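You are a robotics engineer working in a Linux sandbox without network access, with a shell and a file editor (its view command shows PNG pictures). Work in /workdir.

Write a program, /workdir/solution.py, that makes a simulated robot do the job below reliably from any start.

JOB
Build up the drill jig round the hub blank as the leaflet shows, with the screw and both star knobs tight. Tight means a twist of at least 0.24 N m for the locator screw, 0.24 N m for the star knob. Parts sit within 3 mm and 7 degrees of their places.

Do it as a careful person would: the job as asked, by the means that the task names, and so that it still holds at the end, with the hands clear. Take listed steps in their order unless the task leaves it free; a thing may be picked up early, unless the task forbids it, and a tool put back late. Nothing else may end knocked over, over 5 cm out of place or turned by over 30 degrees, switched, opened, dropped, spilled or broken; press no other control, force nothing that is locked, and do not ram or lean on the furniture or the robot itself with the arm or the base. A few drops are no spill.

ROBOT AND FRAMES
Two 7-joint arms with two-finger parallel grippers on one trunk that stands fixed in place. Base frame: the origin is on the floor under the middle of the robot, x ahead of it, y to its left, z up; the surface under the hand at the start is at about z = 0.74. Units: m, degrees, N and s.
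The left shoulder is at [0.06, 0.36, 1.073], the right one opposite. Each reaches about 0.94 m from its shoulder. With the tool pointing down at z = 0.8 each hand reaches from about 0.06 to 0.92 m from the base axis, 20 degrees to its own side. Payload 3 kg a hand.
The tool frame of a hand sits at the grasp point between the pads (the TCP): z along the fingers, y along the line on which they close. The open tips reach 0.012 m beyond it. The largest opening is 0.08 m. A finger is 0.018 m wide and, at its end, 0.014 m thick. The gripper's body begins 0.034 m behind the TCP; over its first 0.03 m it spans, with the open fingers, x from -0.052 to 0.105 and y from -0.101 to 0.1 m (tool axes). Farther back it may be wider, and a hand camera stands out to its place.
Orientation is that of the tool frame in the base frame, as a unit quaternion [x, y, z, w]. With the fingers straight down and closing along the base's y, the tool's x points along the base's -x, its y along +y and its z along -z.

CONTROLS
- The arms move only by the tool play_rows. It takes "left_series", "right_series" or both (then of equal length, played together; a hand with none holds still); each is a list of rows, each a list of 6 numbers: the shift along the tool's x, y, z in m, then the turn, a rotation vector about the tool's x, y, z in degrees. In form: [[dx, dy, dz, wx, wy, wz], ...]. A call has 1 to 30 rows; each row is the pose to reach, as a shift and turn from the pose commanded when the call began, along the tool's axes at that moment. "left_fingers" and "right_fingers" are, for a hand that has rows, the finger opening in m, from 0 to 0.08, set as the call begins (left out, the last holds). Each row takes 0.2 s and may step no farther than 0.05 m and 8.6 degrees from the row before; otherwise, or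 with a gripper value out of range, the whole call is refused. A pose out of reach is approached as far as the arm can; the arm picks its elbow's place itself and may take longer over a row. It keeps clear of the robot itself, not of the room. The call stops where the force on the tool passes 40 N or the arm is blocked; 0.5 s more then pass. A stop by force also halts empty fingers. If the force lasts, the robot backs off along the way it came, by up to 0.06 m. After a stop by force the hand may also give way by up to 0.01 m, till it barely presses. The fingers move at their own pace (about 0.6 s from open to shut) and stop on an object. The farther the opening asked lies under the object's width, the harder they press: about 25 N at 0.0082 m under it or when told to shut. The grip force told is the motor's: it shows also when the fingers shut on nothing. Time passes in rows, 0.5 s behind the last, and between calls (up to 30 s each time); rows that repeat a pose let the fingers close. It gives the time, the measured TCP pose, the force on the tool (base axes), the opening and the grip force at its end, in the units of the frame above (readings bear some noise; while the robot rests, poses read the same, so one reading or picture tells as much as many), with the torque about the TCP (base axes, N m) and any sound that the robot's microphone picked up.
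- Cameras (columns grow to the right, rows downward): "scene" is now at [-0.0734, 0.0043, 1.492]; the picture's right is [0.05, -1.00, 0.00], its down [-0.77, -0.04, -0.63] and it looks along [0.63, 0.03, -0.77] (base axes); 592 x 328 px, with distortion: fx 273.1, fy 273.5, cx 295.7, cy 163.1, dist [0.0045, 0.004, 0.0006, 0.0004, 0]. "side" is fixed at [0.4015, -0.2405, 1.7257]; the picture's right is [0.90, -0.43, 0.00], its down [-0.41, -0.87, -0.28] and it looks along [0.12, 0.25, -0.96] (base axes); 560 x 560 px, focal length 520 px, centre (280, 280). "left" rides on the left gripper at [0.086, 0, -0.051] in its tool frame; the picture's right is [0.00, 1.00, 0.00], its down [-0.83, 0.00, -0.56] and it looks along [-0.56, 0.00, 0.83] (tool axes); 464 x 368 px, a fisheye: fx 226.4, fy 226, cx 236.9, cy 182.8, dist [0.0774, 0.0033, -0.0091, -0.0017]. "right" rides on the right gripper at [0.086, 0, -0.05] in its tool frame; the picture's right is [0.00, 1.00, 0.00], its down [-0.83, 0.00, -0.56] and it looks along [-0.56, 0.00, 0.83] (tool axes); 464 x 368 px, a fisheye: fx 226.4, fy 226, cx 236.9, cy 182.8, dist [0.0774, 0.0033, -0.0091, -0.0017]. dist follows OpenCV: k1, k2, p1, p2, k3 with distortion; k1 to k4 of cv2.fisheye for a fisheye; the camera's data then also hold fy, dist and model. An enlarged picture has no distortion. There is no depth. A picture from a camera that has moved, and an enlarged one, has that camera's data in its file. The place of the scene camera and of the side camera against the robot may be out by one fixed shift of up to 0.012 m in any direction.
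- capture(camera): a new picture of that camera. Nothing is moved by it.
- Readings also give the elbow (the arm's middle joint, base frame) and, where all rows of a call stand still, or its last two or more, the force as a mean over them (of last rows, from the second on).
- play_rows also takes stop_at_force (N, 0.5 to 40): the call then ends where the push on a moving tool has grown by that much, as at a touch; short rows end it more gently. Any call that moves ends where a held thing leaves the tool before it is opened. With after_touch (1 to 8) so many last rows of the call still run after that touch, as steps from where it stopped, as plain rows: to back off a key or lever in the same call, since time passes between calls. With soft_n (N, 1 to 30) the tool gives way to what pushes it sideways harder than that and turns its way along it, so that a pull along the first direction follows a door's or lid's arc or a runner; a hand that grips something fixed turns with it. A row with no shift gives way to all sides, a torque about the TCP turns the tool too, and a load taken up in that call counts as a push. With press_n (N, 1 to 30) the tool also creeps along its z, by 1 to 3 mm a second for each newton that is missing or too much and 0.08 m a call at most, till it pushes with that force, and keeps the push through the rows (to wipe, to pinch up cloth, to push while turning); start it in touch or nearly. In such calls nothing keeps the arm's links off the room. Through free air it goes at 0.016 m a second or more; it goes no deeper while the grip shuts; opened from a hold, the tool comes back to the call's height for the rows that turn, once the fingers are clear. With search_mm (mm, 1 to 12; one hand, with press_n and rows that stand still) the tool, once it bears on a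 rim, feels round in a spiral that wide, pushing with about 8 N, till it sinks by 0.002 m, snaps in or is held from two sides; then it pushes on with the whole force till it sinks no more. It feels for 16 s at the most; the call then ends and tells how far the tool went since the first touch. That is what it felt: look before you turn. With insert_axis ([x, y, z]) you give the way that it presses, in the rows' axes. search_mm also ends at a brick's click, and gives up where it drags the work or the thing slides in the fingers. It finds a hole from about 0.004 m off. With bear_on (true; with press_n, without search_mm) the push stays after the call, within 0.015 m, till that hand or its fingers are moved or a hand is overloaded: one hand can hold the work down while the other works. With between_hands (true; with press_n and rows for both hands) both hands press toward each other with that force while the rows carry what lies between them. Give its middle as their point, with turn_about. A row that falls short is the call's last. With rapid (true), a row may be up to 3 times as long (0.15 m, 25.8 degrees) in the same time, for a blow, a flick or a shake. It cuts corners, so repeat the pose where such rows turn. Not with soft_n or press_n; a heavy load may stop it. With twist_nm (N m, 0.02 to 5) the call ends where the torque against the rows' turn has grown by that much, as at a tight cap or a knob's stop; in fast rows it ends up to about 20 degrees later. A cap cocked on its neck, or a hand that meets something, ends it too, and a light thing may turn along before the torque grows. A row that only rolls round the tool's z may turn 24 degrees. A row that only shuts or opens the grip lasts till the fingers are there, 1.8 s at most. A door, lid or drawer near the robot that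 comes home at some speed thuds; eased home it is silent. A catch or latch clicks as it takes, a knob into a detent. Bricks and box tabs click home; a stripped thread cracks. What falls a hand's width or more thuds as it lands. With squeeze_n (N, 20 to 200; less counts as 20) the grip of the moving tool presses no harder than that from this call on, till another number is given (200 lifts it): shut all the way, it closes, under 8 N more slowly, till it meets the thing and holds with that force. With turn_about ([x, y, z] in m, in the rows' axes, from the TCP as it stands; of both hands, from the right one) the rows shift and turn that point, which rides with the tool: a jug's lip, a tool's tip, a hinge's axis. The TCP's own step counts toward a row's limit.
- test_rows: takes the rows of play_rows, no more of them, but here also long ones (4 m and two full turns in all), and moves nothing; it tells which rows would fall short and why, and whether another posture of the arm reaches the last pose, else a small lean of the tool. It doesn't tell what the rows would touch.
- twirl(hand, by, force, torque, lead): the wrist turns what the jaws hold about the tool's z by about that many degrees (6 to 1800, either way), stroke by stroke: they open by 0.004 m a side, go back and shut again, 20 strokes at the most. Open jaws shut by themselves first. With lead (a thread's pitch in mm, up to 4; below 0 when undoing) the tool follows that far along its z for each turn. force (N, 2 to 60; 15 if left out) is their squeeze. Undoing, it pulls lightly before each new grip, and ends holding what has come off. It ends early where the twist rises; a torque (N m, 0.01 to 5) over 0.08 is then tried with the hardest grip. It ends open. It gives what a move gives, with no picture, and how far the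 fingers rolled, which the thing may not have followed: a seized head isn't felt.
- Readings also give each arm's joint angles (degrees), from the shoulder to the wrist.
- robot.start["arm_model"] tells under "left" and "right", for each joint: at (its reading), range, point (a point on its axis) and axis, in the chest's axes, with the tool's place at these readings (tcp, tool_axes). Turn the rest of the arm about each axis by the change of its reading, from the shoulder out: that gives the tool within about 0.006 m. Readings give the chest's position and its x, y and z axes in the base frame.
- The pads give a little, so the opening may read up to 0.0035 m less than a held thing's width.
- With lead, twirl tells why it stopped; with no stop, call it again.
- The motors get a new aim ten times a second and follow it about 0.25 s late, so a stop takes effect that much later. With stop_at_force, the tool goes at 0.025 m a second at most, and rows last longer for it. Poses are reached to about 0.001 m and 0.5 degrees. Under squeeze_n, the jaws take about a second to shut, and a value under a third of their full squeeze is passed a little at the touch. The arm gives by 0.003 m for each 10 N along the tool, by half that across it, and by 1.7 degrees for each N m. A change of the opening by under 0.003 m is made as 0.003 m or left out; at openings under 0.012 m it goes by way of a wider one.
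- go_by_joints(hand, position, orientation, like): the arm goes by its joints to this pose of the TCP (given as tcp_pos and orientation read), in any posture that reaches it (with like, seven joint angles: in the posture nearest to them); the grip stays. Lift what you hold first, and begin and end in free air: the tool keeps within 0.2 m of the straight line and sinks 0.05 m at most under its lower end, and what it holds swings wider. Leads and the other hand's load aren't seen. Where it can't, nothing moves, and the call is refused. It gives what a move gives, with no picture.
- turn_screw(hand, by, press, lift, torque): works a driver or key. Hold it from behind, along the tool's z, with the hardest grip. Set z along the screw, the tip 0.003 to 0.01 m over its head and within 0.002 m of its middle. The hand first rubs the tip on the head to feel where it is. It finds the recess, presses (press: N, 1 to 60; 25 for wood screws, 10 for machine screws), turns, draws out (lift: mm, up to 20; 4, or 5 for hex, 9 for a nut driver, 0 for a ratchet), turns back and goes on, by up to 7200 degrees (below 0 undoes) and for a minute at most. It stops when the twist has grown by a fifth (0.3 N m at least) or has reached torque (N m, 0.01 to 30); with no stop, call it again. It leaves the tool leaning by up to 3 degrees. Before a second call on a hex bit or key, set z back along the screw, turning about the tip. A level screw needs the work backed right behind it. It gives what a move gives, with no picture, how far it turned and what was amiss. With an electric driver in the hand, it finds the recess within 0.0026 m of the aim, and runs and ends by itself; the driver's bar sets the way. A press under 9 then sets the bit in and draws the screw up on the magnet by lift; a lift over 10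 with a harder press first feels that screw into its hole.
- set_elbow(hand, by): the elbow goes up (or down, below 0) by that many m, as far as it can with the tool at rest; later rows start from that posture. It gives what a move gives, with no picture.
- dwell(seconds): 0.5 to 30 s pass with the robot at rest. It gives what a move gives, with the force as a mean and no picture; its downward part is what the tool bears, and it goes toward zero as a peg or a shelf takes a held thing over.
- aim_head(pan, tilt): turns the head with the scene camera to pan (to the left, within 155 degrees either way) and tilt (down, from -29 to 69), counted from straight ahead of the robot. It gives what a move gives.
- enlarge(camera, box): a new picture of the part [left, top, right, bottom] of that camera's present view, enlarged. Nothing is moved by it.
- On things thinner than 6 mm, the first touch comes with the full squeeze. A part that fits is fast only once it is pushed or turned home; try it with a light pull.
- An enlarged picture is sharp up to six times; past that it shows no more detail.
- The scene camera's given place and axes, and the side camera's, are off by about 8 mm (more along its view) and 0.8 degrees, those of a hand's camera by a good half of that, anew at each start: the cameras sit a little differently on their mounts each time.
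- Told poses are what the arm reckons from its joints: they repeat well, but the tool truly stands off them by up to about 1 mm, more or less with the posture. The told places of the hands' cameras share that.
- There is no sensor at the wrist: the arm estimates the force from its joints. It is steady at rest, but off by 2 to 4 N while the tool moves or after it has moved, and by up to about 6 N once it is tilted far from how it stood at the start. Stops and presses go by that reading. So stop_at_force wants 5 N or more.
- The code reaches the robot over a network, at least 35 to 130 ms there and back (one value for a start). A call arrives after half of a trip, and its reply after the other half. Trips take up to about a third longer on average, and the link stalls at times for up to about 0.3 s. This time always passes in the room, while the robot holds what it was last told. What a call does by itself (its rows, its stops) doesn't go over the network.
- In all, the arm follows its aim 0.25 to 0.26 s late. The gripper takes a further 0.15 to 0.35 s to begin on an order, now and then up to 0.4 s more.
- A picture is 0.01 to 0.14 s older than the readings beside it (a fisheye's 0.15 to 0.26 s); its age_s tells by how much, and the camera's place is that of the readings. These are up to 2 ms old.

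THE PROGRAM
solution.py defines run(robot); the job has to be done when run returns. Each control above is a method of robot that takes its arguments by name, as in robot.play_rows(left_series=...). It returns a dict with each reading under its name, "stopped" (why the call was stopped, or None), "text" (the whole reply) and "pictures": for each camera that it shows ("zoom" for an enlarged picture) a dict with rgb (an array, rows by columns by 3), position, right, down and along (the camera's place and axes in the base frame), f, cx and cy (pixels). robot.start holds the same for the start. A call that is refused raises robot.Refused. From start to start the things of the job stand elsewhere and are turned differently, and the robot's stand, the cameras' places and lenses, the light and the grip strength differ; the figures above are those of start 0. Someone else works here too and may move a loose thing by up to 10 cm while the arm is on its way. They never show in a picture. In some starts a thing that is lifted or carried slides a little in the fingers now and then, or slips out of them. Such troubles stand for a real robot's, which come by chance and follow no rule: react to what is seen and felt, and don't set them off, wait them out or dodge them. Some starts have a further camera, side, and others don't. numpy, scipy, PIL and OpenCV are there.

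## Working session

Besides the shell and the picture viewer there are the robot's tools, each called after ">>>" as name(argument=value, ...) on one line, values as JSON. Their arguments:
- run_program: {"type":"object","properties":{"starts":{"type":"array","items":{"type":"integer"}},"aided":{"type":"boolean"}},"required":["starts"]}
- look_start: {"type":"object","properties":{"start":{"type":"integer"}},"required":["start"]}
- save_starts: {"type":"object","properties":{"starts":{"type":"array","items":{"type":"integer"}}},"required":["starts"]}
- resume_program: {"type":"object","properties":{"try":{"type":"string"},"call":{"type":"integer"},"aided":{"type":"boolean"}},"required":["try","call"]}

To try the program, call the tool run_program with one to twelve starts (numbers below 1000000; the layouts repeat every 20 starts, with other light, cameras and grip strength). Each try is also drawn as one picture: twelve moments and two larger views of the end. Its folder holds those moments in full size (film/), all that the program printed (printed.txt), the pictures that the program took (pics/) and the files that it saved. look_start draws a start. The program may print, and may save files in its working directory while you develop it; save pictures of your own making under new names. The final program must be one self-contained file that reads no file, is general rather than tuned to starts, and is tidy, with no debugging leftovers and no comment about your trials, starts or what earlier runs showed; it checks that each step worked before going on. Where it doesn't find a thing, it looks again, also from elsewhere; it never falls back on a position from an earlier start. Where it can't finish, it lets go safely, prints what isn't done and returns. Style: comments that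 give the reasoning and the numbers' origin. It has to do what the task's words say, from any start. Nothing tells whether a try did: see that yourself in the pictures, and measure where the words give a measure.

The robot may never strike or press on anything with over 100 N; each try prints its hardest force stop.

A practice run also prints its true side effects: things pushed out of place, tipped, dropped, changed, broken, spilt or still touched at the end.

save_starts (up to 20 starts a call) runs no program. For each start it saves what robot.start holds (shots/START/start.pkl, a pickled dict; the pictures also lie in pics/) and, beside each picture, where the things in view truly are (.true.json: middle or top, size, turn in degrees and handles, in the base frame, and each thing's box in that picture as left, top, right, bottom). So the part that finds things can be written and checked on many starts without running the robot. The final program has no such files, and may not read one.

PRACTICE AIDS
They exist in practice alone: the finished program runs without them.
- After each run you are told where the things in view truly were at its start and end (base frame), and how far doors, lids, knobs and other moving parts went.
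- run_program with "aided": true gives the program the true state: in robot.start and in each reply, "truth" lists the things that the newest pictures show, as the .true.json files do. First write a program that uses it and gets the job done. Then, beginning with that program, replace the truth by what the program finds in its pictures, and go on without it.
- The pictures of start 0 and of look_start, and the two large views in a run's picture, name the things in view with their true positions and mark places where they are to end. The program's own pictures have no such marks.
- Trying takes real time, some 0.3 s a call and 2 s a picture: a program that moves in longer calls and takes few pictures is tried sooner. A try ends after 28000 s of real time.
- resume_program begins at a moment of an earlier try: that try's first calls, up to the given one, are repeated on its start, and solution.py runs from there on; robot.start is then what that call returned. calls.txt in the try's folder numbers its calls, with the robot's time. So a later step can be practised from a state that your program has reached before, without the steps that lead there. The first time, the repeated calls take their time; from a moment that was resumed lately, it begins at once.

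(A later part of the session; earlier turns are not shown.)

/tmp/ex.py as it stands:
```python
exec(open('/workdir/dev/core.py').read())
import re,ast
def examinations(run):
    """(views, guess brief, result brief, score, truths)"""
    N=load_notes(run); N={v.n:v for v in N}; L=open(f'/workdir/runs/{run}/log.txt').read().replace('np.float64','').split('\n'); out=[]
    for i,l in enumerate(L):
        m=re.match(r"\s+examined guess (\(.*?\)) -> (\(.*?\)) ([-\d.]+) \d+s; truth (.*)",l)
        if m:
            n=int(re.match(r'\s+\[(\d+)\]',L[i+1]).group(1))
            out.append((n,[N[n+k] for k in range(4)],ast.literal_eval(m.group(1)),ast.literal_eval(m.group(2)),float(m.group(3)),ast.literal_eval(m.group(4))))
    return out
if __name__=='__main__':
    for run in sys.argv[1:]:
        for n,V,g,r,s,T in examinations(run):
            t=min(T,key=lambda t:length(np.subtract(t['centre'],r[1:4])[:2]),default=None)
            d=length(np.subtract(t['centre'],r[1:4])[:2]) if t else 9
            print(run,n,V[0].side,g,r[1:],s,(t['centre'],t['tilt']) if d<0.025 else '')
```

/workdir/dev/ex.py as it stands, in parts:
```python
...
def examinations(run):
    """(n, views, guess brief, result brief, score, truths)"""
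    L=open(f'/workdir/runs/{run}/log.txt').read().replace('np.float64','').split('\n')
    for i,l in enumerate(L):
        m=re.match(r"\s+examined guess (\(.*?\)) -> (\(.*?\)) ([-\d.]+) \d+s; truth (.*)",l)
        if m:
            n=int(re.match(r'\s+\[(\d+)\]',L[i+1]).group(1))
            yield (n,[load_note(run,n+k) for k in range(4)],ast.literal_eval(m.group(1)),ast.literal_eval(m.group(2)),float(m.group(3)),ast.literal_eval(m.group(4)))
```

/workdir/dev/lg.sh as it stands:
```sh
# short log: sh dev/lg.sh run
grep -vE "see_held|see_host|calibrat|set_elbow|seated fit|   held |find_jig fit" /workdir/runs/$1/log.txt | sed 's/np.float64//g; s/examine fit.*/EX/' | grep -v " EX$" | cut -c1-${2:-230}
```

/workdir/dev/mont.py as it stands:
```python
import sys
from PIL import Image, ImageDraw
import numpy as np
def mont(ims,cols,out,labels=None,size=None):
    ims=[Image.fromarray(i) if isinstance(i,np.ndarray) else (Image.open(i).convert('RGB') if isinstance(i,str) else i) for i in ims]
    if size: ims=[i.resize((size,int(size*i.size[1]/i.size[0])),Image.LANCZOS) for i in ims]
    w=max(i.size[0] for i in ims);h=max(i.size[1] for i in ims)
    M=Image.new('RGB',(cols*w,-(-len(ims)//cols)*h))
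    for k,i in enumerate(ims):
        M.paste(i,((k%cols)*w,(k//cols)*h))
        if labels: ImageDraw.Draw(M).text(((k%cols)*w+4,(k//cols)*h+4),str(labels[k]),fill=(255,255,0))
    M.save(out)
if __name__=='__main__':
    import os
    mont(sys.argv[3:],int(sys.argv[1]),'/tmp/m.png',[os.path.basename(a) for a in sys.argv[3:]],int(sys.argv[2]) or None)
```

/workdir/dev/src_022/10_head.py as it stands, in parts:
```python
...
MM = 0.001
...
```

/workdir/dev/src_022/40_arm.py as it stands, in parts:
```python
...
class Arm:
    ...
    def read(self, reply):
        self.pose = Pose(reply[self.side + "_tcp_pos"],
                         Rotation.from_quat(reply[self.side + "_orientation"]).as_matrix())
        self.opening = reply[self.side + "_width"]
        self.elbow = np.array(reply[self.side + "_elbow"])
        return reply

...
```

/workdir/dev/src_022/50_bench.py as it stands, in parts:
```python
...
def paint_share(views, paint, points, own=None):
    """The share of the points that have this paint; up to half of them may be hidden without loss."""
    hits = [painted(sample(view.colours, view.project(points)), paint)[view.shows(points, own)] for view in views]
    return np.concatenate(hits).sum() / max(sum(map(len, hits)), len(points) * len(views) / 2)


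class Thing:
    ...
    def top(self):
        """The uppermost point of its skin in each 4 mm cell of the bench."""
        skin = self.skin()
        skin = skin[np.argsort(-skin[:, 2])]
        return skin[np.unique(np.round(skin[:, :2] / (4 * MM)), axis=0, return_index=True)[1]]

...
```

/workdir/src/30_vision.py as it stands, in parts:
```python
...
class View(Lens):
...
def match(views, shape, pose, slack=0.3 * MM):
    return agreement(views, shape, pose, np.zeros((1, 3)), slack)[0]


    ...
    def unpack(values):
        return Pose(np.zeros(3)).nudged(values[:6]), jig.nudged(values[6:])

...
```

```bash
cd /workdir && sh dev/lg.sh 024_start815 250 | grep -vE "close_in|   down|seated|twirl|turned to" | sed -n 5,150p
```

```text
   identified 16 of 16 [('bush plat', 0.396, 0.22, 0.757, 0), ('hub blank', 0.61, 0.189, 0.753, 0), ('hex key', 0.376, -0.188, 0.796, 0), ('small dri', 0.5, 0.068, 0.751, 0), ('small dri', 0.476, -0.251, 0.751, 0), ('spacer sl', 0.484, -0.056, 0.76, 
== make_room call 54 t 80.5 [-12. -42. -14. 159. -10.  63. -17.] [ -5. -41.  14. 168.  12.  52.  -1.]
== fit centre locator call 54 t 80.5 [-12. -42. -14. 159. -10.  63. -17.] [ -5. -41.  14. 168.  12.  52.  -1.]
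   take left ('centre lo', 0.447, 0.068, 0.753, 0) hand [ -0.  -0.   0. -50.] tool [ 0.  0. 24.] holdtilt 180 width 24.0 handicap 0.0
   seized [-0.2175  0.     23.7109] 179.7 0.0237
   INJECTED drop of centre locator at [0.5853 0.0095 0.8147] row 8 of 10
   truth [{'name': 'centre locator', 'centre': [0.585, 0.01, 0.77], 'size': [0.024, 0.024, 0.027], 'yaw': 29.0, 'tilt': 0, 'foot_top_z': [0.757, 0.784]}]
Setback: injected drop of the centre locator.
   surveyed 17 lost ('centre lo', 0.586, 0.01, 0.865, 0) real 232
   identified 0 of 1 []
   examined guess ('centre lo', 0.585, 0.009, 0.77, 0) -> ('centre lo', 0.585, 0.01, 0.771, 0) 0.41 10s; truth [{'centre': [0.585, 0.01, 0.77], 'yaw': 29.0, 'tilt': 0}]
   examined guess ('centre lo', 0.584, 0.009, 0.77, 174) -> ('centre lo', 0.585, 0.01, 0.77, 179) 0.16 10s; truth [{'centre': [0.585, 0.01, 0.77], 'yaw': 29.0, 'tilt': 0}]
   examined guess ('centre lo', 0.76, 0.062, 0.754, 130) -> ('centre lo', 0.759, 0.072, 0.764, 108) 0.28 12s; truth [{'centre': [0.585, 0.01, 0.77], 'yaw': 29.0, 'tilt': 0}]
   examined guess ('centre lo', 0.762, 0.067, 0.754, 39) -> ('centre lo', 0.764, 0.068, 0.756, 65) 0.27 7s; truth [{'centre': [0.585, 0.01, 0.77], 'yaw': 29.0, 'tilt': 0}]
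   examined guess ('centre lo', 0.769, -0.072, 0.757, 129) -> ('centre lo', 0.767, -0.072, 0.763, 106) 0.25 8s; truth [{'centre': [0.585, 0.01, 0.77], 'yaw': 29.0, 'tilt': 0}]
   examined guess ('centre lo', 0.631, -0.066, 0.751, 83) -> ('centre lo', 0.625, -0.067, 0.758, 86) 0.25 10s; truth [{'centre': [0.585, 0.01, 0.77], 'yaw': 29.0, 'tilt': 0}]
   examined guess ('centre lo', 0.747, -0.471, 0.759, 32) -> ('centre lo', 0.75, -0.474, 0.772, 73) 0.16 7s; truth [{'centre': [0.585, 0.01, 0.77], 'yaw': 29.0, 'tilt': 0}]
   identified 0 of 0 []
   take left ('centre lo', 0.585, 0.01, 0.771, 0) hand [  0.  -0.   0. -63.] tool [ 0.  0. 24.] holdtilt 180 width 24.0 handicap 0.0
   seized [-0.195   0.     23.5834] 179.9 0.0237
== fit locator screw call 181 t 364.9 [ 10.  37.  24. 108. -23.  39. -12.] [-42. -42.  15. 159.  11.  62. -35.]
   take right ('locator s', 0.366, 0.092, 0.762, 0) hand [ -0.   0.   0. 100.] tool [ 0.   0.  49.5] holdtilt 180 width 13.0 handicap 0.0
   seized [-0.4131  0.     49.958 ] 179.7 0.0118
== tighten locator screw call 210 t 612.3 [-27. -41.   1. 159.   1.  62. -26.] [   2.   40.   36.  104.  -30.   46. -110.]
   take left ('hex key', 0.376, -0.188, 0.796, 0) hand [ -0.  -0.   0. -98.] tool [  0.    0.  100.5] holdtilt 180 width 16.0 handicap 0.0
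   seized [-0.1548  0.     99.8584] 179.9 0.0155
   INJECTED drop of hex key at [0.5823 0.0075 0.9093] row 13 of 17
   truth []
Setback: injected drop of the hex key.
   surveyed 76 lost ('hex key', 0.582, 0.007, 0.926, 0) real 1079
   gone ('star knob', 0.325, -0.048, 0.749, 0)
   identified 0 of 1 []
   examined guess ('hex key', 0.746, 0.1, 0.773, 118) -> ('hex key', 0.746, 0.1, 0.774, 119) 0.64 24s; truth []
   identified 1 of 1 [('star knob', 0.325, -0.047, 0.753, 0)]
   take left ('hex key', 0.746, 0.1, 0.774, 119) hand [  23.  -19.    0. -131.] tool [-0.  -9.  64.2] holdtilt 91 width 6.0 handicap 6.3
Setback: the fingers did not close on the hex key.
   surveyed 83 lost ('hex key', 0.746, 0.101, 0.774, 117) real 1204
   identified 0 of 1 []
   examined guess ('hex key', 0.749, 0.103, 0.766, 109) -> ('hex key', 0.749, 0.103, 0.767, 110) 0.62 25s; truth []
   identified 0 of 0 []
   take right ('hex key', 0.749, 0.103, 0.767, 110) hand [ 24. -18.   0.  49.] tool [ 0.  -5.9 65.1] holdtilt 100 width 6.0 handicap 5.6
Setback: the hand met something on its way to the hex key.
   surveyed 89 lost ('hex key', 0.749, 0.106, 0.766, 111) real 1339
   identified 0 of 1 []
   examined guess ('hex key', 0.744, 0.105, 0.772, 117) -> ('hex key', 0.749, 0.105, 0.766, 109) 0.67 28s; truth []
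   identified 0 of 0 []
   take left ('hex key', 0.749, 0.105, 0.766, 109) hand [  24.  -18.    0. -130.] tool [-0.  -8.8 65.7] holdtilt 101 width 6.0 handicap 6.4
Setback: the fingers did not close on the hex key.
   surveyed 96 lost ('hex key', 0.749, 0.106, 0.769, 112) real 1483
   identified 0 of 1 []
   examined guess ('hex key', 0.738, 0.099, 0.747, 91) -> ('hex key', 0.737, 0.099, 0.751, 91) 0.69 47s; truth []
   identified 0 of 0 []
   take left ('hex key', 0.737, 0.099, 0.751, 91) hand [ 1. -0.  0. -3.] tool [-24.2   3.  102.5] holdtilt 90 width 20.0 handicap 1.4
   >> play_rows 1057.0 stopped in row 1 (left hand): the force on the tool passed its limit at 40 N (the readings are from after the stop); the commanded pose is now the measured one | left joints allow a turn about the tool's z of: [260.0, -120.0] /
Setback: the fingers did not close on the hex key.
   surveyed 103 lost ('hex key', 0.739, 0.099, 0.747, 90) real 1653
   identified 0 of 1 []
   examined guess ('hex key', 0.736, 0.098, 0.749, 92) -> ('hex key', 0.738, 0.099, 0.751, 93) 0.67 36s; truth []
   identified 0 of 0 []
   take right ('hex key', 0.738, 0.099, 0.751, 93) hand [  1. -30.   0. 176.] tool [-20.7   7.7 102.5] holdtilt 90 width 20.0 handicap 5.8
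   seized [  12.886  -102.5      17.2333] 89.7 0.0196
   set down hex key
   examined guess ('hex key', 0.395, -0.301, 0.765, 90) -> ('hex key', 0.392, -0.295, 0.748, 89) 0.67 34s; truth []
   set down at ('hex key', 0.392, -0.295, 0.748, 89)
   take right ('hex key', 0.392, -0.295, 0.748, 89) hand [-1. -1.  0. 30.] tool [ 0.   9.  24.1] holdtilt 91 width 6.0 handicap 4.3
   seized [24.3604  0.      9.2993] 90.6 0.0056
   hand over hex key
   take left ('hex key', 0.451, 0.028, 1.002, 45) hand [-45.   0.   0.  -0.] tool [  0.    0.  100.5] holdtilt 180 width 16.0 handicap 0.0
   seized [  0.5083   0.     100.5524] 179.8 0.0155
   handed over [array([-22., -17.,  48., 143.,  74.,  54., -24.]), array([  21.,   -8.,   12.,  143.,   70.,   40., -111.])]
   >> turn_screw 1303.6 the twist has grown | stops so far: 1, the hardest at 40 N / turned: 5.0 / stopped: the twist has grown
   >> play_rows 1305.8 stopped in row 9 (left hand): the torque grew by the amount asked; the commanded pose is now the measured one | left joints allow a turn about the tool's z of: [130.0, -260.0] / stops so far: 1, the hardest at 40 N / stopped in
== return_key call 501 t 1308.3 [  5.  31.  32. 107. -20.  48. -96.] [-32. -41.   6. 159.   4.  62. -30.]
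== fit rest button call 514 t 1328.0 [ 35.  31.  27. 109. -19.  44. -25.] [-32. -41.   6. 159.   4.  62. -30.]
   take left ('rest butt', 0.402, 0.01, 0.748, 0) hand [ -0.   0.   0. -90.] tool [ 0.  0. 23.] holdtilt 180 width 18.0 handicap 0.0
   >> play_rows 1338.9 stopped in row 1 (left hand): the force on the tool passed its limit at 40 N (the readings are from after the stop); the commanded pose is now the measured one | left joints allow a turn about the tool's z of: [210.0, -210.0] /
   seized [-0.1583  0.     23.3131] 179.9 0.0163
== fit rest button call 536 t 1356.2 [ 32.  40.   1. 100.  -1.  40.  32.] [-32. -41.   6. 159.   4.  62. -30.]
   take left ('rest butt', 0.441, -0.037, 0.749, 0) hand [ -0.   0.   0. -70.] tool [ 0.  0. 23.] holdtilt 180 width 18.0 handicap 0.0
   seized [ 0.1492  0.     23.2065] 179.9 0.0163
== fit rest button call 558 t 1384.1 [ 23.  31.  10. 116.  -9.  34. -32.] [-32. -41.   6. 159.   4.  62. -30.]
   take right ('rest butt', 0.683, -0.021, 0.749, 0) hand [-0. -0.  0. -0.] tool [ 0.  0. 23.] holdtilt 180 width 18.0 handicap 0.0
   seized [ 0.4512  0.     22.6482] 179.8 0.0166
== fit hub blank call 583 t 1419.1 [-14. -42. -11. 159.  -8.  62. -19.] [ 24.  32.  10. 114.  -9.  34. -30.]
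   take left ('hub blank', 0.61, 0.189, 0.753, 0) hand [  0.  -0.   0. -60.] tool [ 0.  0. 25.] holdtilt 180 width 40.0 handicap 0.0
   seized [-0.039   0.     24.9622] 179.8 0.0392
== fit spacer sleeve call 604 t 1449.6 [ 24.  33.  11. 108. -10.  39. -40.] [-14. -42. -12. 159.  -9.  62. -19.]
   take right ('spacer sl', 0.705, -0.288, 0.762, 0) hand [-0. -0.  0. 50.] tool [ 0.  0. 39.] holdtilt 180 width 22.0 handicap 0.0
   seized [-0.0137  0.     39.2842] 179.9 0.0215
   INJECTED drop of spacer sleeve at [0.6061 0.0168 0.8481] row 15 of 23
   truth [{'name': 'spacer sleeve', 'centre': [0.766, -0.036, 0.751], 'size': [0.022, 0.022, 0.042], 'yaw': 178.0, 'tilt': 90, 'foot_top_z': [0.737, 0.764]}, {'name': 'spacer sleeve', 'centre': [0.484, -0.056, 0.761], 'size': [0.022, 0.022, 0.042], '
Setback: injected drop of the spacer sleeve.
   surveyed 203 lost ('spacer sl', 0.606, 0.017, 0.889, 0) real 2244
   identified 0 of 1 []
   examined guess ('spacer sl', 0.498, 0.224, 0.771, 79) -> ('spacer sl', 0.498, 0.224, 0.768, 87) 0.31 9s; truth [{'centre': [0.766, -0.036, 0.751], 'yaw': 178.0, 'tilt': 90}, {'centre': [0.484, -0.056, 0.761], 'yaw': 72.0, 'tilt': 0}]
   examined guess ('spacer sl', 0.724, 0.411, 0.762, 52) -> ('spacer sl', 0.728, 0.401, 0.775, 86) 0.05 9s; truth [{'centre': [0.766, -0.036, 0.751], 'yaw': 178.0, 'tilt': 90}, {'centre': [0.484, -0.056, 0.761], 'yaw': 72.0, 'tilt': 0}]
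   examined guess ('spacer sl', 0.57, 0.075, 0.757, 109) -> ('spacer sl', 0.572, 0.076, 0.756, 109) 0.35 9s; truth [{'centre': [0.766, -0.036, 0.751], 'yaw': 178.0, 'tilt': 90}, {'centre': [0.484, -0.056, 0.761], 'yaw': 72.0, 'tilt': 0}]
   examined guess ('spacer sl', 0.541, -0.06, 0.761, 74) -> ('spacer sl', 0.553, -0.069, 0.757, 108) 0.34 8s; truth [{'centre': [0.766, -0.036, 0.751], 'yaw': 178.0, 'tilt': 90}, {'centre': [0.484, -0.056, 0.761], 'yaw': 72.0, 'tilt': 0}]
   examined guess ('spacer sl', 0.835, 0.377, 0.764, 29) -> ('spacer sl', 0.846, 0.37, 0.763, 49) 0.00 9s; truth [{'centre': [0.766, -0.036, 0.751], 'yaw': 178.0, 'tilt': 90}, {'centre': [0.484, -0.056, 0.761], 'yaw': 72.0, 'tilt': 0}]
   examined guess ('spacer sl', 0.761, -0.037, 0.75, 96) -> ('spacer sl', 0.766, -0.037, 0.751, 90) 0.51 7s; truth [{'centre': [0.766, -0.036, 0.751], 'yaw': 178.0, 'tilt': 90}, {'centre': [0.484, -0.056, 0.761], 'yaw': 72.0, 'tilt': 0}]
   examined guess ('spacer sl', 0.842, 0.373, 0.76, 32) -> ('spacer sl', 0.851, 0.374, 0.76, 93) 0.00 7s; truth [{'centre': [0.766, -0.036, 0.751], 'yaw': 178.0, 'tilt': 90}, {'centre': [0.484, -0.056, 0.761], 'yaw': 72.0, 'tilt': 0}]
   identified 0 of 0 []
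   take left ('spacer sl', 0.484, -0.056, 0.76, 0) hand [  0.   0.   0. -70.] tool [ 0.  0. 39.] holdtilt 180 width 22.0 handicap 0.0
   seized [ 0.1205  0.     39.1824] 179.8 0.0215
== fit spacer sleeve call 733 t 1759.7 [  6.  29.  22. 117. -18.  37. -30.] [-41. -42.  15. 159.  11.  63. -35.]
   take right ('spacer sl', 0.766, -0.037, 0.751, 90) hand [ -1. -30.   0.  -2.] tool [-2.7  5.3 21. ] holdtilt 90 width 42.0 handicap 4.5
Setback: the spacer sleeve is not where it was.
   surveyed 247 lost ('spacer sl', 0.762, -0.036, 0.75, 90) real 2876
   identified 0 of 1 []
   examined guess ('spacer sl', 0.57, -0.061, 0.762, 98) -> ('spacer sl', 0.569, -0.069, 0.759, 90) 0.28 10s; truth [{'centre': [0.766, -0.036, 0.751], 'yaw': 178.0, 'tilt': 90}, {'centre': [0.585, 0.081, 0.781], 'yaw': 71.0, 'tilt': 0}]
   examined guess ('spacer sl', 0.359, -0.177, 0.775, 95) -> ('spacer sl', 0.357, -0.176, 0.777, 90) 0.25 6s; truth [{'centre': [0.766, -0.036, 0.751], 'yaw': 178.0, 'tilt': 90}, {'centre': [0.585, 0.081, 0.781], 'yaw': 71.0, 'tilt': 0}]
   examined guess ('spacer sl', 0.364, -0.204, 0.781, 102) -> ('spacer sl', 0.365, -0.205, 0.782, 109) 0.30 5s; truth [{'centre': [0.766, -0.036, 0.751], 'yaw': 178.0, 'tilt': 90}, {'centre': [0.585, 0.081, 0.781], 'yaw': 71.0, 'tilt': 0}]
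   examined guess ('spacer sl', 0.364, -0.204, 0.782, 102) -> ('spacer sl', 0.365, -0.205, 0.781, 109) 0.29 5s; truth [{'centre': [0.766, -0.036, 0.751], 'yaw': 178.0, 'tilt': 90}, {'centre': [0.585, 0.081, 0.781], 'yaw': 71.0, 'tilt': 0}]
   examined guess ('spacer sl', 0.63, -0.059, 0.753, 98) -> ('spacer sl', 0.617, -0.069, 0.758, 90) 0.33 5s; truth [{'centre': [0.766, -0.036, 0.751], 'yaw': 178.0, 'tilt': 90}, {'centre': [0.585, 0.081, 0.781], 'yaw': 71.0, 'tilt': 0}]
   examined guess ('spacer sl', 0.497, 0.225, 0.771, 86) -> ('spacer sl', 0.509, 0.234, 0.769, 94) 0.30 7s; truth [{'centre': [0.766, -0.036, 0.751], 'yaw': 178.0, 'tilt': 90}, {'centre': [0.585, 0.081, 0.781], 'yaw': 71.0, 'tilt': 0}]
   examined guess ('spacer sl', 0.497, 0.225, 0.772, 86) -> ('spacer sl', 0.507, 0.235, 0.768, 91) 0.29 8s; truth [{'centre': [0.766, -0.036, 0.751], 'yaw': 178.0, 'tilt': 90}, {'centre': [0.585, 0.081, 0.781], 'yaw': 71.0, 'tilt': 0}]
   identified 0 of 0 []
Setback: the spacer sleeve is not found.
   surveyed 275 lost ('spacer sl', 0.762, -0.036, 0.75, 90) real 3383
   identified 0 of 1 []
   examined guess ('spacer sl', 0.498, 0.225, 0.77, 87) -> ('spacer sl', 0.509, 0.233, 0.765, 107) 0.31 5s; truth [{'centre': [0.766, -0.036, 0.751], 'yaw': 178.0, 'tilt': 90}, {'centre': [0.585, 0.081, 0.781], 'yaw': 71.0, 'tilt': 0}]
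   examined guess ('spacer sl', 0.494, 0.225, 0.775, 88) -> ('spacer sl', 0.497, 0.224, 0.771, 90) 0.25 5s; truth [{'centre': [0.766, -0.036, 0.751], 'yaw': 178.0, 'tilt': 90}, {'centre': [0.585, 0.081, 0.781], 'yaw': 71.0, 'tilt': 0}]
   examined guess ('spacer sl', 0.632, -0.059, 0.75, 97) -> ('spacer sl', 0.617, -0.069, 0.756, 98) 0.34 5s; truth [{'centre': [0.766, -0.036, 0.751], 'yaw': 178.0, 'tilt': 90}, {'centre': [0.585, 0.081, 0.781], 'yaw': 71.0, 'tilt': 0}]
   examined guess ('spacer sl', 0.356, -0.192, 0.779, 109) -> ('spacer sl', 0.356, -0.192, 0.78, 113) 0.32 5s; truth [{'centre': [0.766, -0.036, 0.751], 'yaw': 178.0, 'tilt': 90}, {'centre': [0.585, 0.081, 0.781], 'yaw': 71.0, 'tilt': 0}]
   examined guess ('spacer sl', 0.76, -0.039, 0.749, 94) -> ('spacer sl', 0.765, -0.036, 0.752, 90) 0.53 5s; truth [{'centre': [0.766, -0.036, 0.751], 'yaw': 178.0, 'tilt': 90}, {'centre': [0.585, 0.081, 0.781], 'yaw': 71.0, 'tilt': 0}]
   identified 0 of 0 []
   take right ('spacer sl', 0.765, -0.036, 0.752, 90) hand [ -1. -30.   0.  -2.] tool [-3.1 -5.1 21. ] holdtilt 90 width 42.0 handicap 4.5
Setback: the spacer sleeve is not where it was.
   surveyed 297 lost ('spacer sl', 0.761, -0.037, 0.75, 90) real 3802
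   identified 0 of 1 []
   examined guess ('spacer sl', 0.495, 0.222, 0.777, 92) -> ('spacer sl', 0.51, 0.215, 0.766, 88) 0.25 9s; truth [{'centre': [0.766, -0.036, 0.751], 'yaw': 178.0, 'tilt': 90}, {'centre': [0.585, 0.081, 0.781], 'yaw': 71.0, 'tilt': 0}]
   examined guess ('spacer sl', 0.536, -0.056, 0.774, 74) -> ('spacer sl', 0.541, -0.064, 0.761, 91) 0.25 9s; truth [{'centre': [0.766, -0.036, 0.751], 'yaw': 178.0, 'tilt': 90}, {'centre': [0.585, 0.081, 0.781], 'yaw': 71.0, 'tilt': 0}]
   examined guess ('spacer sl', 0.564, 0.075, 0.757, 109) -> ('spacer sl', 0.564, 0.076, 0.757, 112) 0.30 9s; truth [{'centre': [0.766, -0.036, 0.751], 'yaw': 178.0, 'tilt': 90}, {'centre': [0.585, 0.081, 0.781], 'yaw': 71.0, 'tilt': 0}]
   examined guess ('spacer sl', 0.761, -0.038, 0.749, 90) -> ('spacer sl', 0.765, -0.037, 0.752, 91) 0.53 9s; truth [{'centre': [0.766, -0.036, 0.751], 'yaw': 178.0, 'tilt': 90}, {'centre': [0.585, 0.081, 0.781], 'yaw': 71.0, 'tilt': 0}]
   identified 0 of 0 []
   take right ('spacer sl', 0.765, -0.037, 0.752, 91) hand [ -0. -30.   0. 178.] tool [-3.4  5.  21. ] holdtilt 90 width 42.0 handicap 4.6
   seized [ -0.6233 -21.       6.5549] 90.1 0.0422
   set down spacer sleeve
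   examined guess ('spacer sl', 0.415, -0.001, 0.75, 90) -> ('spacer sl', 0.415, -0.001, 0.751, 90) 0.46 5s; truth [{'centre': [0.415, 0.0, 0.751], 'yaw': -180.0, 'tilt': 90}, {'centre': [0.585, 0.081, 0.781], 'yaw': 71.0, 'tilt': 0}]
   set down at ('spacer sl', 0.415, -0.001, 0.751, 90)
   take right ('spacer sl', 0.415, -0.001, 0.751, 90) hand [-0. -0.  0. 90.] tool [ 0.4 -3.  14. ] holdtilt 90 width 21.8 handicap 1.0
   seized [13.8474  0.      2.4121] 89.5 0.0207
   hand over spacer sleeve
   take left ('spacer sl', 0.45, 0.007, 0.988, 46) hand [-46.   0.   0. -78.] tool [ 0.  0. 39.] holdtilt 180 width 22.0 handicap 0.0
   seized [ 0.2899  0.     38.9682] 179.8 0.0215
   handed over [array([   4.,   -6.,   30.,  141.,   74.,   40., -101.]), array([ -98.,   12.,  133.,  144.,   61.,   32., -106.])]
```

```bash
cd /workdir && cat dev/ex.py; cat dev/exall.py; grep -n -B6 -A3 "passed its limit" runs/024_start815/log.txt | sed 's/np.float64//g' | cut -c1-250 | tail -24; grep -n -A4 "take right ('spacer sl', 0.76" runs/024_start815/log.txt | sed 's/np.float64//g' | cut -c1-200;  grep -n "examine fit" runs/024_start817/log.txt | sed 's/np.float64//g' | cut -c1-120 | awk 'NR%4==1'; grep "^== " runs/024_start815/log.txt | tail -12
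```

```text
exec(open('/workdir/dev/core.py').read())
import re,ast
def load_note(run,n):
    d=pickle.load(open(f'/workdir/runs/{run}/ov/{n:03d}.pkl','rb')); v=unpack(d)
    v.things=[Thing(SHAPES[n],Pose(p,a)) for n,p,a in d['things']]
    v.blockers=[Thing(SHAPES[n],Pose(p,a)) for n,p,a in d['blockers']]
    return v
def examinations(run):
    """(n, views, guess brief, result brief, score, truths)"""
    L=open(f'/workdir/runs/{run}/log.txt').read().replace('np.float64','').split('\n')
    for i,l in enumerate(L):
        m=re.match(r"\s+examined guess (\(.*?\)) -> (\(.*?\)) ([-\d.]+) \d+s; truth (.*)",l)
        if m:
            n=int(re.match(r'\s+\[(\d+)\]',L[i+1]).group(1))
            yield (n,[load_note(run,n+k) for k in range(4)],ast.literal_eval(m.group(1)),ast.literal_eval(m.group(2)),float(m.group(3)),ast.literal_eval(m.group(4)))
exec(open('/workdir/dev/ex.py').read().split("if __name__")[0])
from multiprocessing import Pool
import time
cv2.setNumThreads(1)
def one(run):
    out=[]
    for n,V,g,r,s,T in examinations(run):
        if s<0.1: continue
        shape=V[0].things[0].shape
        t=min(T,key=lambda t:length(np.subtract(t['centre'],r[1:4])[:2]),default=None)
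        real=t and length(np.subtract(t['centre'],r[1:4])[:2])<0.012 or shape is KEY
        if ONLY and not real or NAME not in shape.name: continue
        axes=np.eye(3) if g[4]<1 else V[0].things[0].pose.axes
        guess=Thing(shape,Pose(np.array(g[1:4])-axes@UP*shape.height/2,axes))
        if shape is KEY or shape is PLATE: guess=V[0].things[0]
        guess.pose=guess.pose.raised(max(0.738-guess.skin()[:,2].min(),0))
        t0=time.time(); score,part=close_fit(V,guess,0.7395)
        print(run,n,V[0].side,shape.name,'old',r[4],s,'new',brief(part)[1:],round(score,2),'TRUE' if real else '',(t['centre'],t['tilt']) if real and t else '',round(time.time()-t0),flush=True)
ONLY="only" in sys.argv; import os; NAME=os.environ.get("NAME","")
if __name__=='__main__':
    with Pool(2) as p: p.map(one,[a for a in sys.argv[1:] if a!='only'],1)
175-   [99] examine fit 0.69 [([0.7398, 0.1551, 0.7514], (-2.6))]
176-   identified 0 of 0 []
177-   take left ('hex key', 0.737, 0.099, 0.751, 91) hand [ 1. -0.  0. -3.] tool [-24.2   3.  102.5] holdtilt 90 width 20.0 handicap 1.4
178-   [100] close_in fit 0.76 [([0.7404, 0.1553, 0.7489], (-3.1))]
179-   [101] close_in fit 0.77 [([0.7421, 0.1554, 0.7479], (-3.5))]
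180-   [102] close_in fit 0.71 [([0.7407, 0.1552, 0.7471], (-3.0))]
181:   >> play_rows 1057.0 stopped in row 1 (left hand): the force on the tool passed its limit at 40 N (the readings are from after the stop); the commanded pose is now the measured one | left joints allow a turn about the tool's z of: [260.0, -120.
182-Setback: the fingers did not close on the hex key.
183-   surveyed 103 lost ('hex key', 0.739, 0.099, 0.747, 90) real 1653
184-   identified 0 of 1 []
--
248-   down [-0.2189 -0.7466 -1.0656] [-1.5  0.   5.1]
249-== fit rest button call 514 t 1328.0 [ 35.  31.  27. 109. -19.  44. -25.] [-32. -41.   6. 159.   4.  62. -30.]
250-   take left ('rest butt', 0.402, 0.01, 0.748, 0) hand [ -0.   0.   0. -90.] tool [ 0.  0. 23.] holdtilt 180 width 18.0 handicap 0.0
251-   [144] close_in fit 0.73 [([0.402, 0.0109, 0.7389], (-0.0))]
252-   [145] close_in fit 0.68 [([0.4018, 0.0105, 0.7389], (-0.0))]
253-   [146] close_in fit 0.74 [([0.4019, 0.0121, 0.7404], (-0.0))]
254:   >> play_rows 1338.9 stopped in row 1 (left hand): the force on the tool passed its limit at 40 N (the readings are from after the stop); the commanded pose is now the measured one | left joints allow a turn about the tool's z of: [210.0, -210.
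255-   seized [-0.1583  0.     23.3131] 179.9 0.0163
256-   [147] see_held fit 0.63 [([0.6213, 0.0082, 0.791], (89.9))]
257-   [148] see_held fit 0.64 [([0.6216, 0.0082, 0.7908], (89.9))]
406:   take right ('spacer sl', 0.766, -0.037, 0.751, 90) hand [ -1. -30.   0.  -2.] tool [-2.7  5.3 21. ] holdtilt 90 width 42.0 handicap 4.5
407-   [245] close_in fit 0.32 [([0.7633, -0.0153, 0.7496], (-2.4))]
408-   [246] close_in fit 0.21 [([0.7647, -0.0154, 0.7497], (-1.3))]
409-Setback: the spacer sleeve is not where it was.
410-   >> set_elbow 1800.5 None | right hand out of reach, approached as far as the arm can: row 1 / stops so far: 2, the hardest at 40 N
--
496:   take right ('spacer sl', 0.765, -0.036, 0.752, 90) hand [ -1. -30.   0.  -2.] tool [-3.1 -5.1 21. ] holdtilt 90 width 42.0 handicap 4.5
497-   [295] close_in fit 0.29 [([0.7604, -0.0582, 0.7503], (-2.9))]
498-   [296] close_in fit 0.22 [([0.7634, -0.0572, 0.7509], (-2.8))]
499-Setback: the spacer sleeve is not where it was.
500-   >> set_elbow 2264.4 None | right hand out of reach, approached as far as the arm can: row 1 / stops so far: 2, the hardest at 40 N
--
527:   take right ('spacer sl', 0.765, -0.037, 0.752, 91) hand [ -0. -30.   0. 178.] tool [-3.4  5.  21. ] holdtilt 90 width 42.0 handicap 4.6
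528-   [313] close_in fit 0.61 [([0.7666, -0.0149, 0.7516], (-1.8))]
529-   [314] close_in fit 0.62 [([0.7671, -0.0148, 0.7524], (-0.6))]
530-   [315] close_in fit 0.70 [([0.7668, -0.0147, 0.7518], (-2.4))]
531-   seized [ -0.6233 -21.       6.5549] 90.1 0.0422
46:   [23] examine fit 0.36 [([0.5818, 0.0706, 0.76], (-13.6))]
51:   [27] examine fit 0.34 [([0.5822, 0.0704, 0.7596], (13.6))]
56:   [31] examine fit 0.17 [([0.7522, -0.4227, 0.7749], (132.9))]
62:   [35] examine fit 0.28 [([0.7537, 0.0944, 0.7618], (-16.2))]
68:   [39] examine fit 0.04 [([0.6601, -0.3598, 0.8054], (11.8))]
74:   [43] examine fit 0.30 [([0.5533, 0.1368, 0.7604], (134.8))]
80:   [47] examine fit 0.12 [([0.83, -0.3661, 0.7726], (3.9))]
91:   [51] examine fit 0.34 [([0.5829, 0.0705, 0.7591], (2.4))]
96:   [55] examine fit 0.60 [([0.5818, 0.0706, 0.7599], (-0.2))]
159:   [90] examine fit 0.67 [([0.6183, 0.032, 0.7653], (9.3))]
176:   [101] examine fit 0.76 [([0.5971, -0.2506, 0.743], (179.9))]
== fit hub blank call 583 t 1419.1 [-14. -42. -11. 159.  -8.  62. -19.] [ 24.  32.  10. 114.  -9.  34. -30.]
== fit spacer sleeve call 604 t 1449.6 [ 24.  33.  11. 108. -10.  39. -40.] [-14. -42. -12. 159.  -9.  62. -19.]
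== fit spacer sleeve call 733 t 1759.7 [  6.  29.  22. 117. -18.  37. -30.] [-41. -42.  15. 159.  11.  63. -35.]
== fit bush plate call 1052 t 2581.4 [ 49.  39. -12.  98.  10.  44. -47.] [-163.   52.  141.  157.  -32.   70.    2.]
== fit star knob call 1076 t 2626.9 [ 48.  30. -15. 109.  10.  43.  28.] [-163.   52.  141.  157.  -32.   70.    2.]
== fit star knob call 1102 t 2824.5 [ 15.  23.  13. 118.  -9.  39. -11.] [-163.   52.  141.  157.  -32.   70.    2.]
== fit large drill bush call 1129 t 3019.5 [ 26.  35.  15.  98. -12.  48. -20.] [-163.   52.  141.  157.  -32.   70.    2.]
== fit large drill bush call 1204 t 3135.8 [-10. -42. -15. 159. -11.  63. -16.] [ 16.  32.  24. 107. -17.  45. -60.]
== fit small drill bush call 1226 t 3169.7 [-10. -42. -15. 159. -11.  63. -16.] [  7.  35.  28. 105. -21.  46. -66.]
== fit small drill bush call 1314 t 3315.7 [-44. -42.  17. 159.  14.  63. -37.] [ 22.  37.  16.  98. -13.  48. -36.]
== leave call 1443 t 3595.1 [-44. -42.  18. 158.  13.  63. -37.] [ 54.  27. -21. 114.  15.  41. -58.]
== leave call 1443 t 3595.1 [-44. -42.  18. 158.  13.  63. -37.] [ 54.  27. -21. 114.  15.  41. -58.]
```

```bash
cd /workdir && a=runs/024_start817/ov; b=runs/024_start815/ov; python3 dev/mont.py 4 370 $a/02[3-6]_*.jpg $a/05[5-8]_*.jpg $b/245_*.jpg $b/246_*.jpg $b/313_*.jpg $b/314_*.jpg
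```

```text
(no output)
```

View /tmp/m.png

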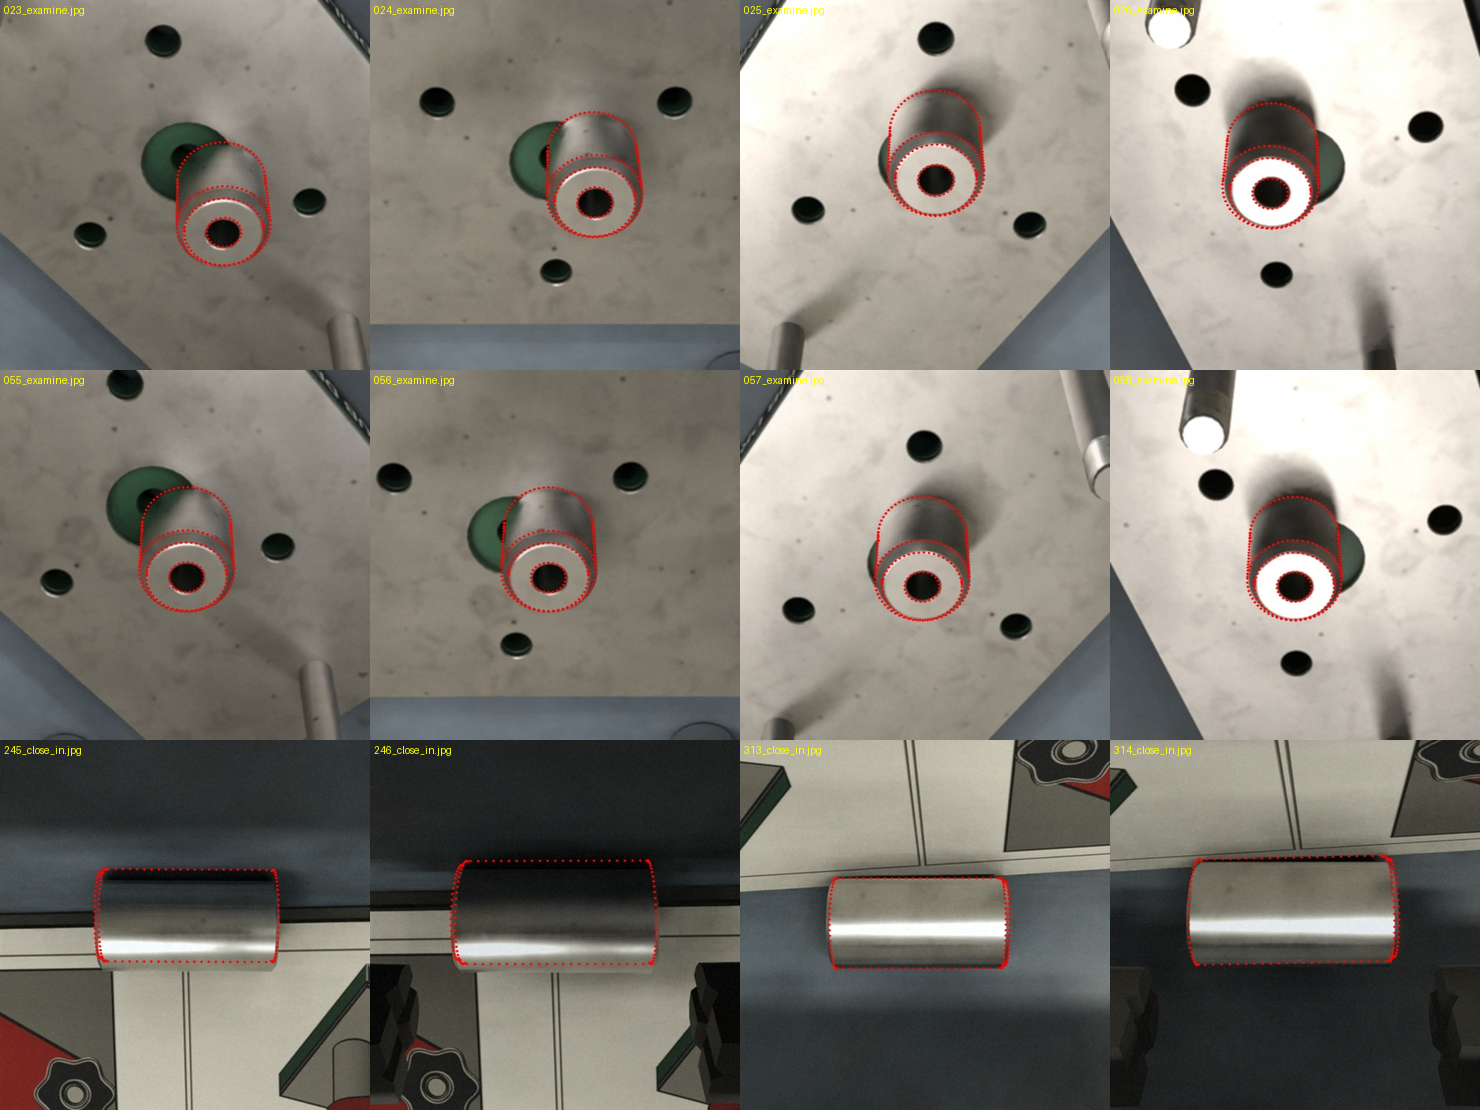

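```bash
cd /workdir && cat > /tmp/a.py <<'E'
exec(open('/workdir/dev/ex.py').read())
def ref(v,q=12):
    logs = np.log(cv2.GaussianBlur(v.rgb.astype(np.float32), (0, 0), 1.2) + 8)
    colours = logs @ np.array([[1, -0.5, 1 / 3], [0, 1, 1 / 3], [-1, -0.5, 1 / 3]], np.float32)
    some = colours[::4, ::4].reshape(-1, 3)
    return np.median(some[abs(some[:, 0] - np.percentile(some[:, 0], q)) < 0.08],0)
for run in ('024_start817','024_start815'):
    r=f'/workdir/runs/{run}/'
    for f in sorted(glob.glob(r+'survey*.pkl'))[:2]:
        V=[unpack(d) for d in pickle.load(open(f,'rb'))]
        print(f[-20:],[(v.side[0],*ref(v).round(2).tolist()) for v in V])
    k=0
    for n,V,g,res,s,T in examinations(run):
        t=V[0].things[0]
        print(n,V[0].side,res,s,'match %.2f paint %.2f'%(match(V,*t,0.7*MM),paint_share(V,t.shape.paint,t.top(),t.shape)),[[round(float(x),2) for x in ref(v)] for v in V],[round(float(ref(v,2)[0]),2) for v in V])
        k+=1
        if k>8: break
E
OMP_NUM_THREADS=1 python3 /tmp/a.py | sed -E 's/([0-9]\.[0-9]{2})[0-9]+/\1/g'
```

```text
art817/survey014.pkl [('l', -0.10, 0.00, 4.69), ('l', -0.10, 0.00, 4.80), ('l', -0.10, 0.00, 4.76), ('l', -0.11, 0.00, 4.82), ('l', -0.11, 0.00, 4.78), ('l', -0.11, 0.00, 4.78), ('r', -0.11, 0.01, 4.71), ('r', -0.11, 0.01, 4.73), ('r', -0.12, 0.01, 4.80), ('r', -0.12, 0.01, 4.82), ('r', -0.14, 0.01, 4.73), ('r', -0.12, 0.01, 4.80)]
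art817/survey023.pkl [('l', -0.10, 0.00, 4.73), ('l', -0.10, 0.00, 4.71), ('l', -0.11, 0.00, 4.84), ('l', -0.11, 0.00, 4.75), ('l', -0.11, 0.00, 4.80), ('l', -0.12, 0.00, 4.82), ('r', -0.11, 0.01, 4.73), ('r', -0.11, 0.01, 4.65), ('r', -0.12, 0.01, 4.71), ('r', -0.12, 0.01, 4.75), ('r', -0.14, 0.01, 4.78), ('r', -0.12, 0.01, 4.69)]
23 left ('centre lo', 0.58, 0.07, 0.77, 0) 0.36 match 0.66 paint 0.28 [[-0.04, 0.19, 3.96], [-0.13, 0.01, 4.73], [0.1, 0.01, 5.24], [0.08, 0.0, 5.4]] [-0.14, -0.13, -0.11, -0.1]
27 left ('centre lo', 0.58, 0.07, 0.77, 0) 0.34 match 0.65 paint 0.28 [[-0.08, 0.09, 4.17], [-0.13, 0.01, 4.76], [0.1, 0.01, 5.23], [0.08, 0.0, 5.34]] [-0.13, -0.13, -0.11, -0.1]
31 right ('centre lo', 0.74, -0.41, 0.76, 115) 0.17 match 0.16 paint 0.62 [[-0.13, 0.02, 4.65], [-0.14, 0.02, 4.4], [-0.13, 0.02, 4.52], [-0.12, 0.02, 4.66]] [-1.18, -0.93, -0.81, -1.03]
35 left ('centre lo', 0.76, 0.09, 0.76, 72) 0.28 match 0.22 paint 0.79 [[-0.11, 0.01, 4.57], [-0.11, 0.01, 4.55], [-0.09, 0.01, 4.67], [-0.09, 0.01, 4.73]] [-0.11, -0.11, -0.09, -0.09]
39 right ('centre lo', 0.66, -0.37, 0.79, 119) 0.04 match 0.15 paint 0.17 [[-0.92, -0.04, 4.66], [-0.29, -0.03, 4.88], [-0.7, -0.05, 4.61], [-0.16, 0.02, 4.68]] [-1.03, -0.96, -1.07, -0.87]
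43 left ('centre lo', 0.54, 0.13, 0.75, 103) 0.3 match 0.25 paint 0.83 [[-0.13, 0.02, 4.52], [-0.12, 0.02, 4.55], [-0.11, 0.01, 4.7], [-0.11, 0.01, 4.52]] [-0.13, -0.13, -0.11, -0.11]
47 right ('centre lo', 0.83, -0.35, 0.76, 111) 0.12 match 0.10 paint 0.40 [[-0.16, 0.03, 4.13], [-0.16, 0.02, 4.27], [0.13, 0.03, 5.24], [0.13, 0.03, 5.31]] [-0.16, -0.16, 0.13, 0.13]
51 left ('centre lo', 0.58, 0.07, 0.77, 0) 0.34 match 0.55 paint 0.31 [[-0.08, 0.25, 4.05], [-0.13, 0.01, 4.73], [0.1, 0.01, 5.16], [0.08, 0.0, 5.41]] [-0.14, -0.13, -0.11, -0.1]
55 left ('centre lo', 0.58, 0.07, 0.77, 0) 0.6 match 0.65 paint 0.52 [[-0.11, 0.02, 4.22], [-0.13, 0.01, 4.67], [0.1, 0.01, 5.13], [0.04, 0.0, 5.55]] [-0.13, -0.13, -0.11, -0.1]
art815/survey014.pkl [('l', -0.10, 0.02, 4.57), ('l', -0.10, 0.02, 4.75), ('l', -0.11, 0.02, 4.73), ('l', -0.11, 0.02, 4.71), ('l', -0.12, 0.02, 4.63), ('l', -0.12, 0.02, 4.78), ('r', -0.11, 0.02, 4.51), ('r', -0.11, 0.02, 4.61), ('r', -0.12, 0.02, 4.59), ('r', -0.12, 0.02, 4.51), ('r', -0.14, 0.02, 4.59), ('r', -0.12, 0.02, 4.65)]
art815/survey017.pkl [('l', -0.10, 0.02, 4.61), ('l', -0.10, 0.02, 4.61), ('l', -0.11, 0.02, 4.84), ('l', -0.11, 0.02, 4.69), ('l', -0.12, 0.02, 4.71), ('l', -0.12, 0.02, 4.78), ('r', -0.11, 0.02, 4.63), ('r', -0.12, 0.02, 4.61), ('r', -0.12, 0.02, 4.65), ('r', -0.14, 0.02, 4.55), ('r', -0.14, 0.02, 4.69), ('r', -0.12, 0.02, 4.63)]
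17 left ('centre lo', 0.58, 0.01, 0.77, 0) 0.41 match 0.68 paint 0.28 [[0.12, 0.04, 4.88], [-0.09, 0.04, 4.59], [0.06, 0.03, 5.5], [0.06, 0.02, 5.42]] [-0.14, -0.13, -0.12, -0.1]
21 left ('centre lo', 0.58, 0.01, 0.77, 179) 0.16 match 0.67 paint 0.14 [[0.11, 0.04, 4.79], [0.13, 0.04, 4.86], [0.08, 0.03, 5.25], [0.06, 0.02, 5.42]] [-0.14, -0.13, -0.12, -0.11]
25 left ('centre lo', 0.75, 0.07, 0.76, 108) 0.28 match 0.22 paint 0.59 [[-0.11, 0.04, 4.6], [-0.11, 0.04, 4.58], [-0.1, 0.03, 4.69], [-0.09, 0.03, 4.8]] [-0.11, -0.11, -0.1, -0.1]
29 left ('centre lo', 0.76, 0.06, 0.75, 65) 0.27 match 0.19 paint 0.71 [[-0.1, 0.04, 4.5], [-0.11, 0.04, 4.54], [-0.1, 0.03, 4.73], [-0.09, 0.03, 4.83]] [-0.1, -0.11, -0.1, -0.1]
33 right ('centre lo', 0.76, -0.07, 0.76, 106) 0.25 match 0.20 paint 0.69 [[-0.09, 0.03, 4.44], [-0.1, 0.04, 4.21], [-0.1, 0.04, 4.23], [-0.11, 0.03, 4.41]] [-0.09, -0.11, -0.1, -0.11]
37 right ('centre lo', 0.62, -0.06, 0.75, 86) 0.25 match 0.17 paint 0.90 [[-0.11, 0.03, 4.52], [-0.13, 0.04, 4.48], [-0.13, 0.04, 4.31], [-0.12, 0.04, 4.33]] [-0.11, -0.61, -0.13, -0.12]
41 right ('centre lo', 0.75, -0.47, 0.77, 73) 0.16 match 0.15 paint 0.49 [[-0.13, 0.03, 4.5], [-0.13, 0.04, 4.28], [-0.13, 0.04, 4.38], [-0.13, 0.03, 4.52]] [-0.13, -0.13, -0.13, -1.06]
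76 left ('hex key', 0.74, 0.1, 0.77, 119) 0.64 match 0.65 paint 0.50 [[-0.11, 0.04, 4.51], [-0.11, 0.04, 4.58], [-0.1, 0.03, 4.48], [-0.09, 0.03, 4.72]] [-0.11, -0.11, -0.1, -0.09]
83 left ('hex key', 0.74, 0.10, 0.76, 110) 0.62 match 0.61 paint 0.52 [[-0.11, 0.04, 4.59], [-0.11, 0.04, 4.59], [-0.1, 0.03, 4.48], [-0.09, 0.03, 4.67]] [-0.11, -0.11, -0.1, -0.09]
```

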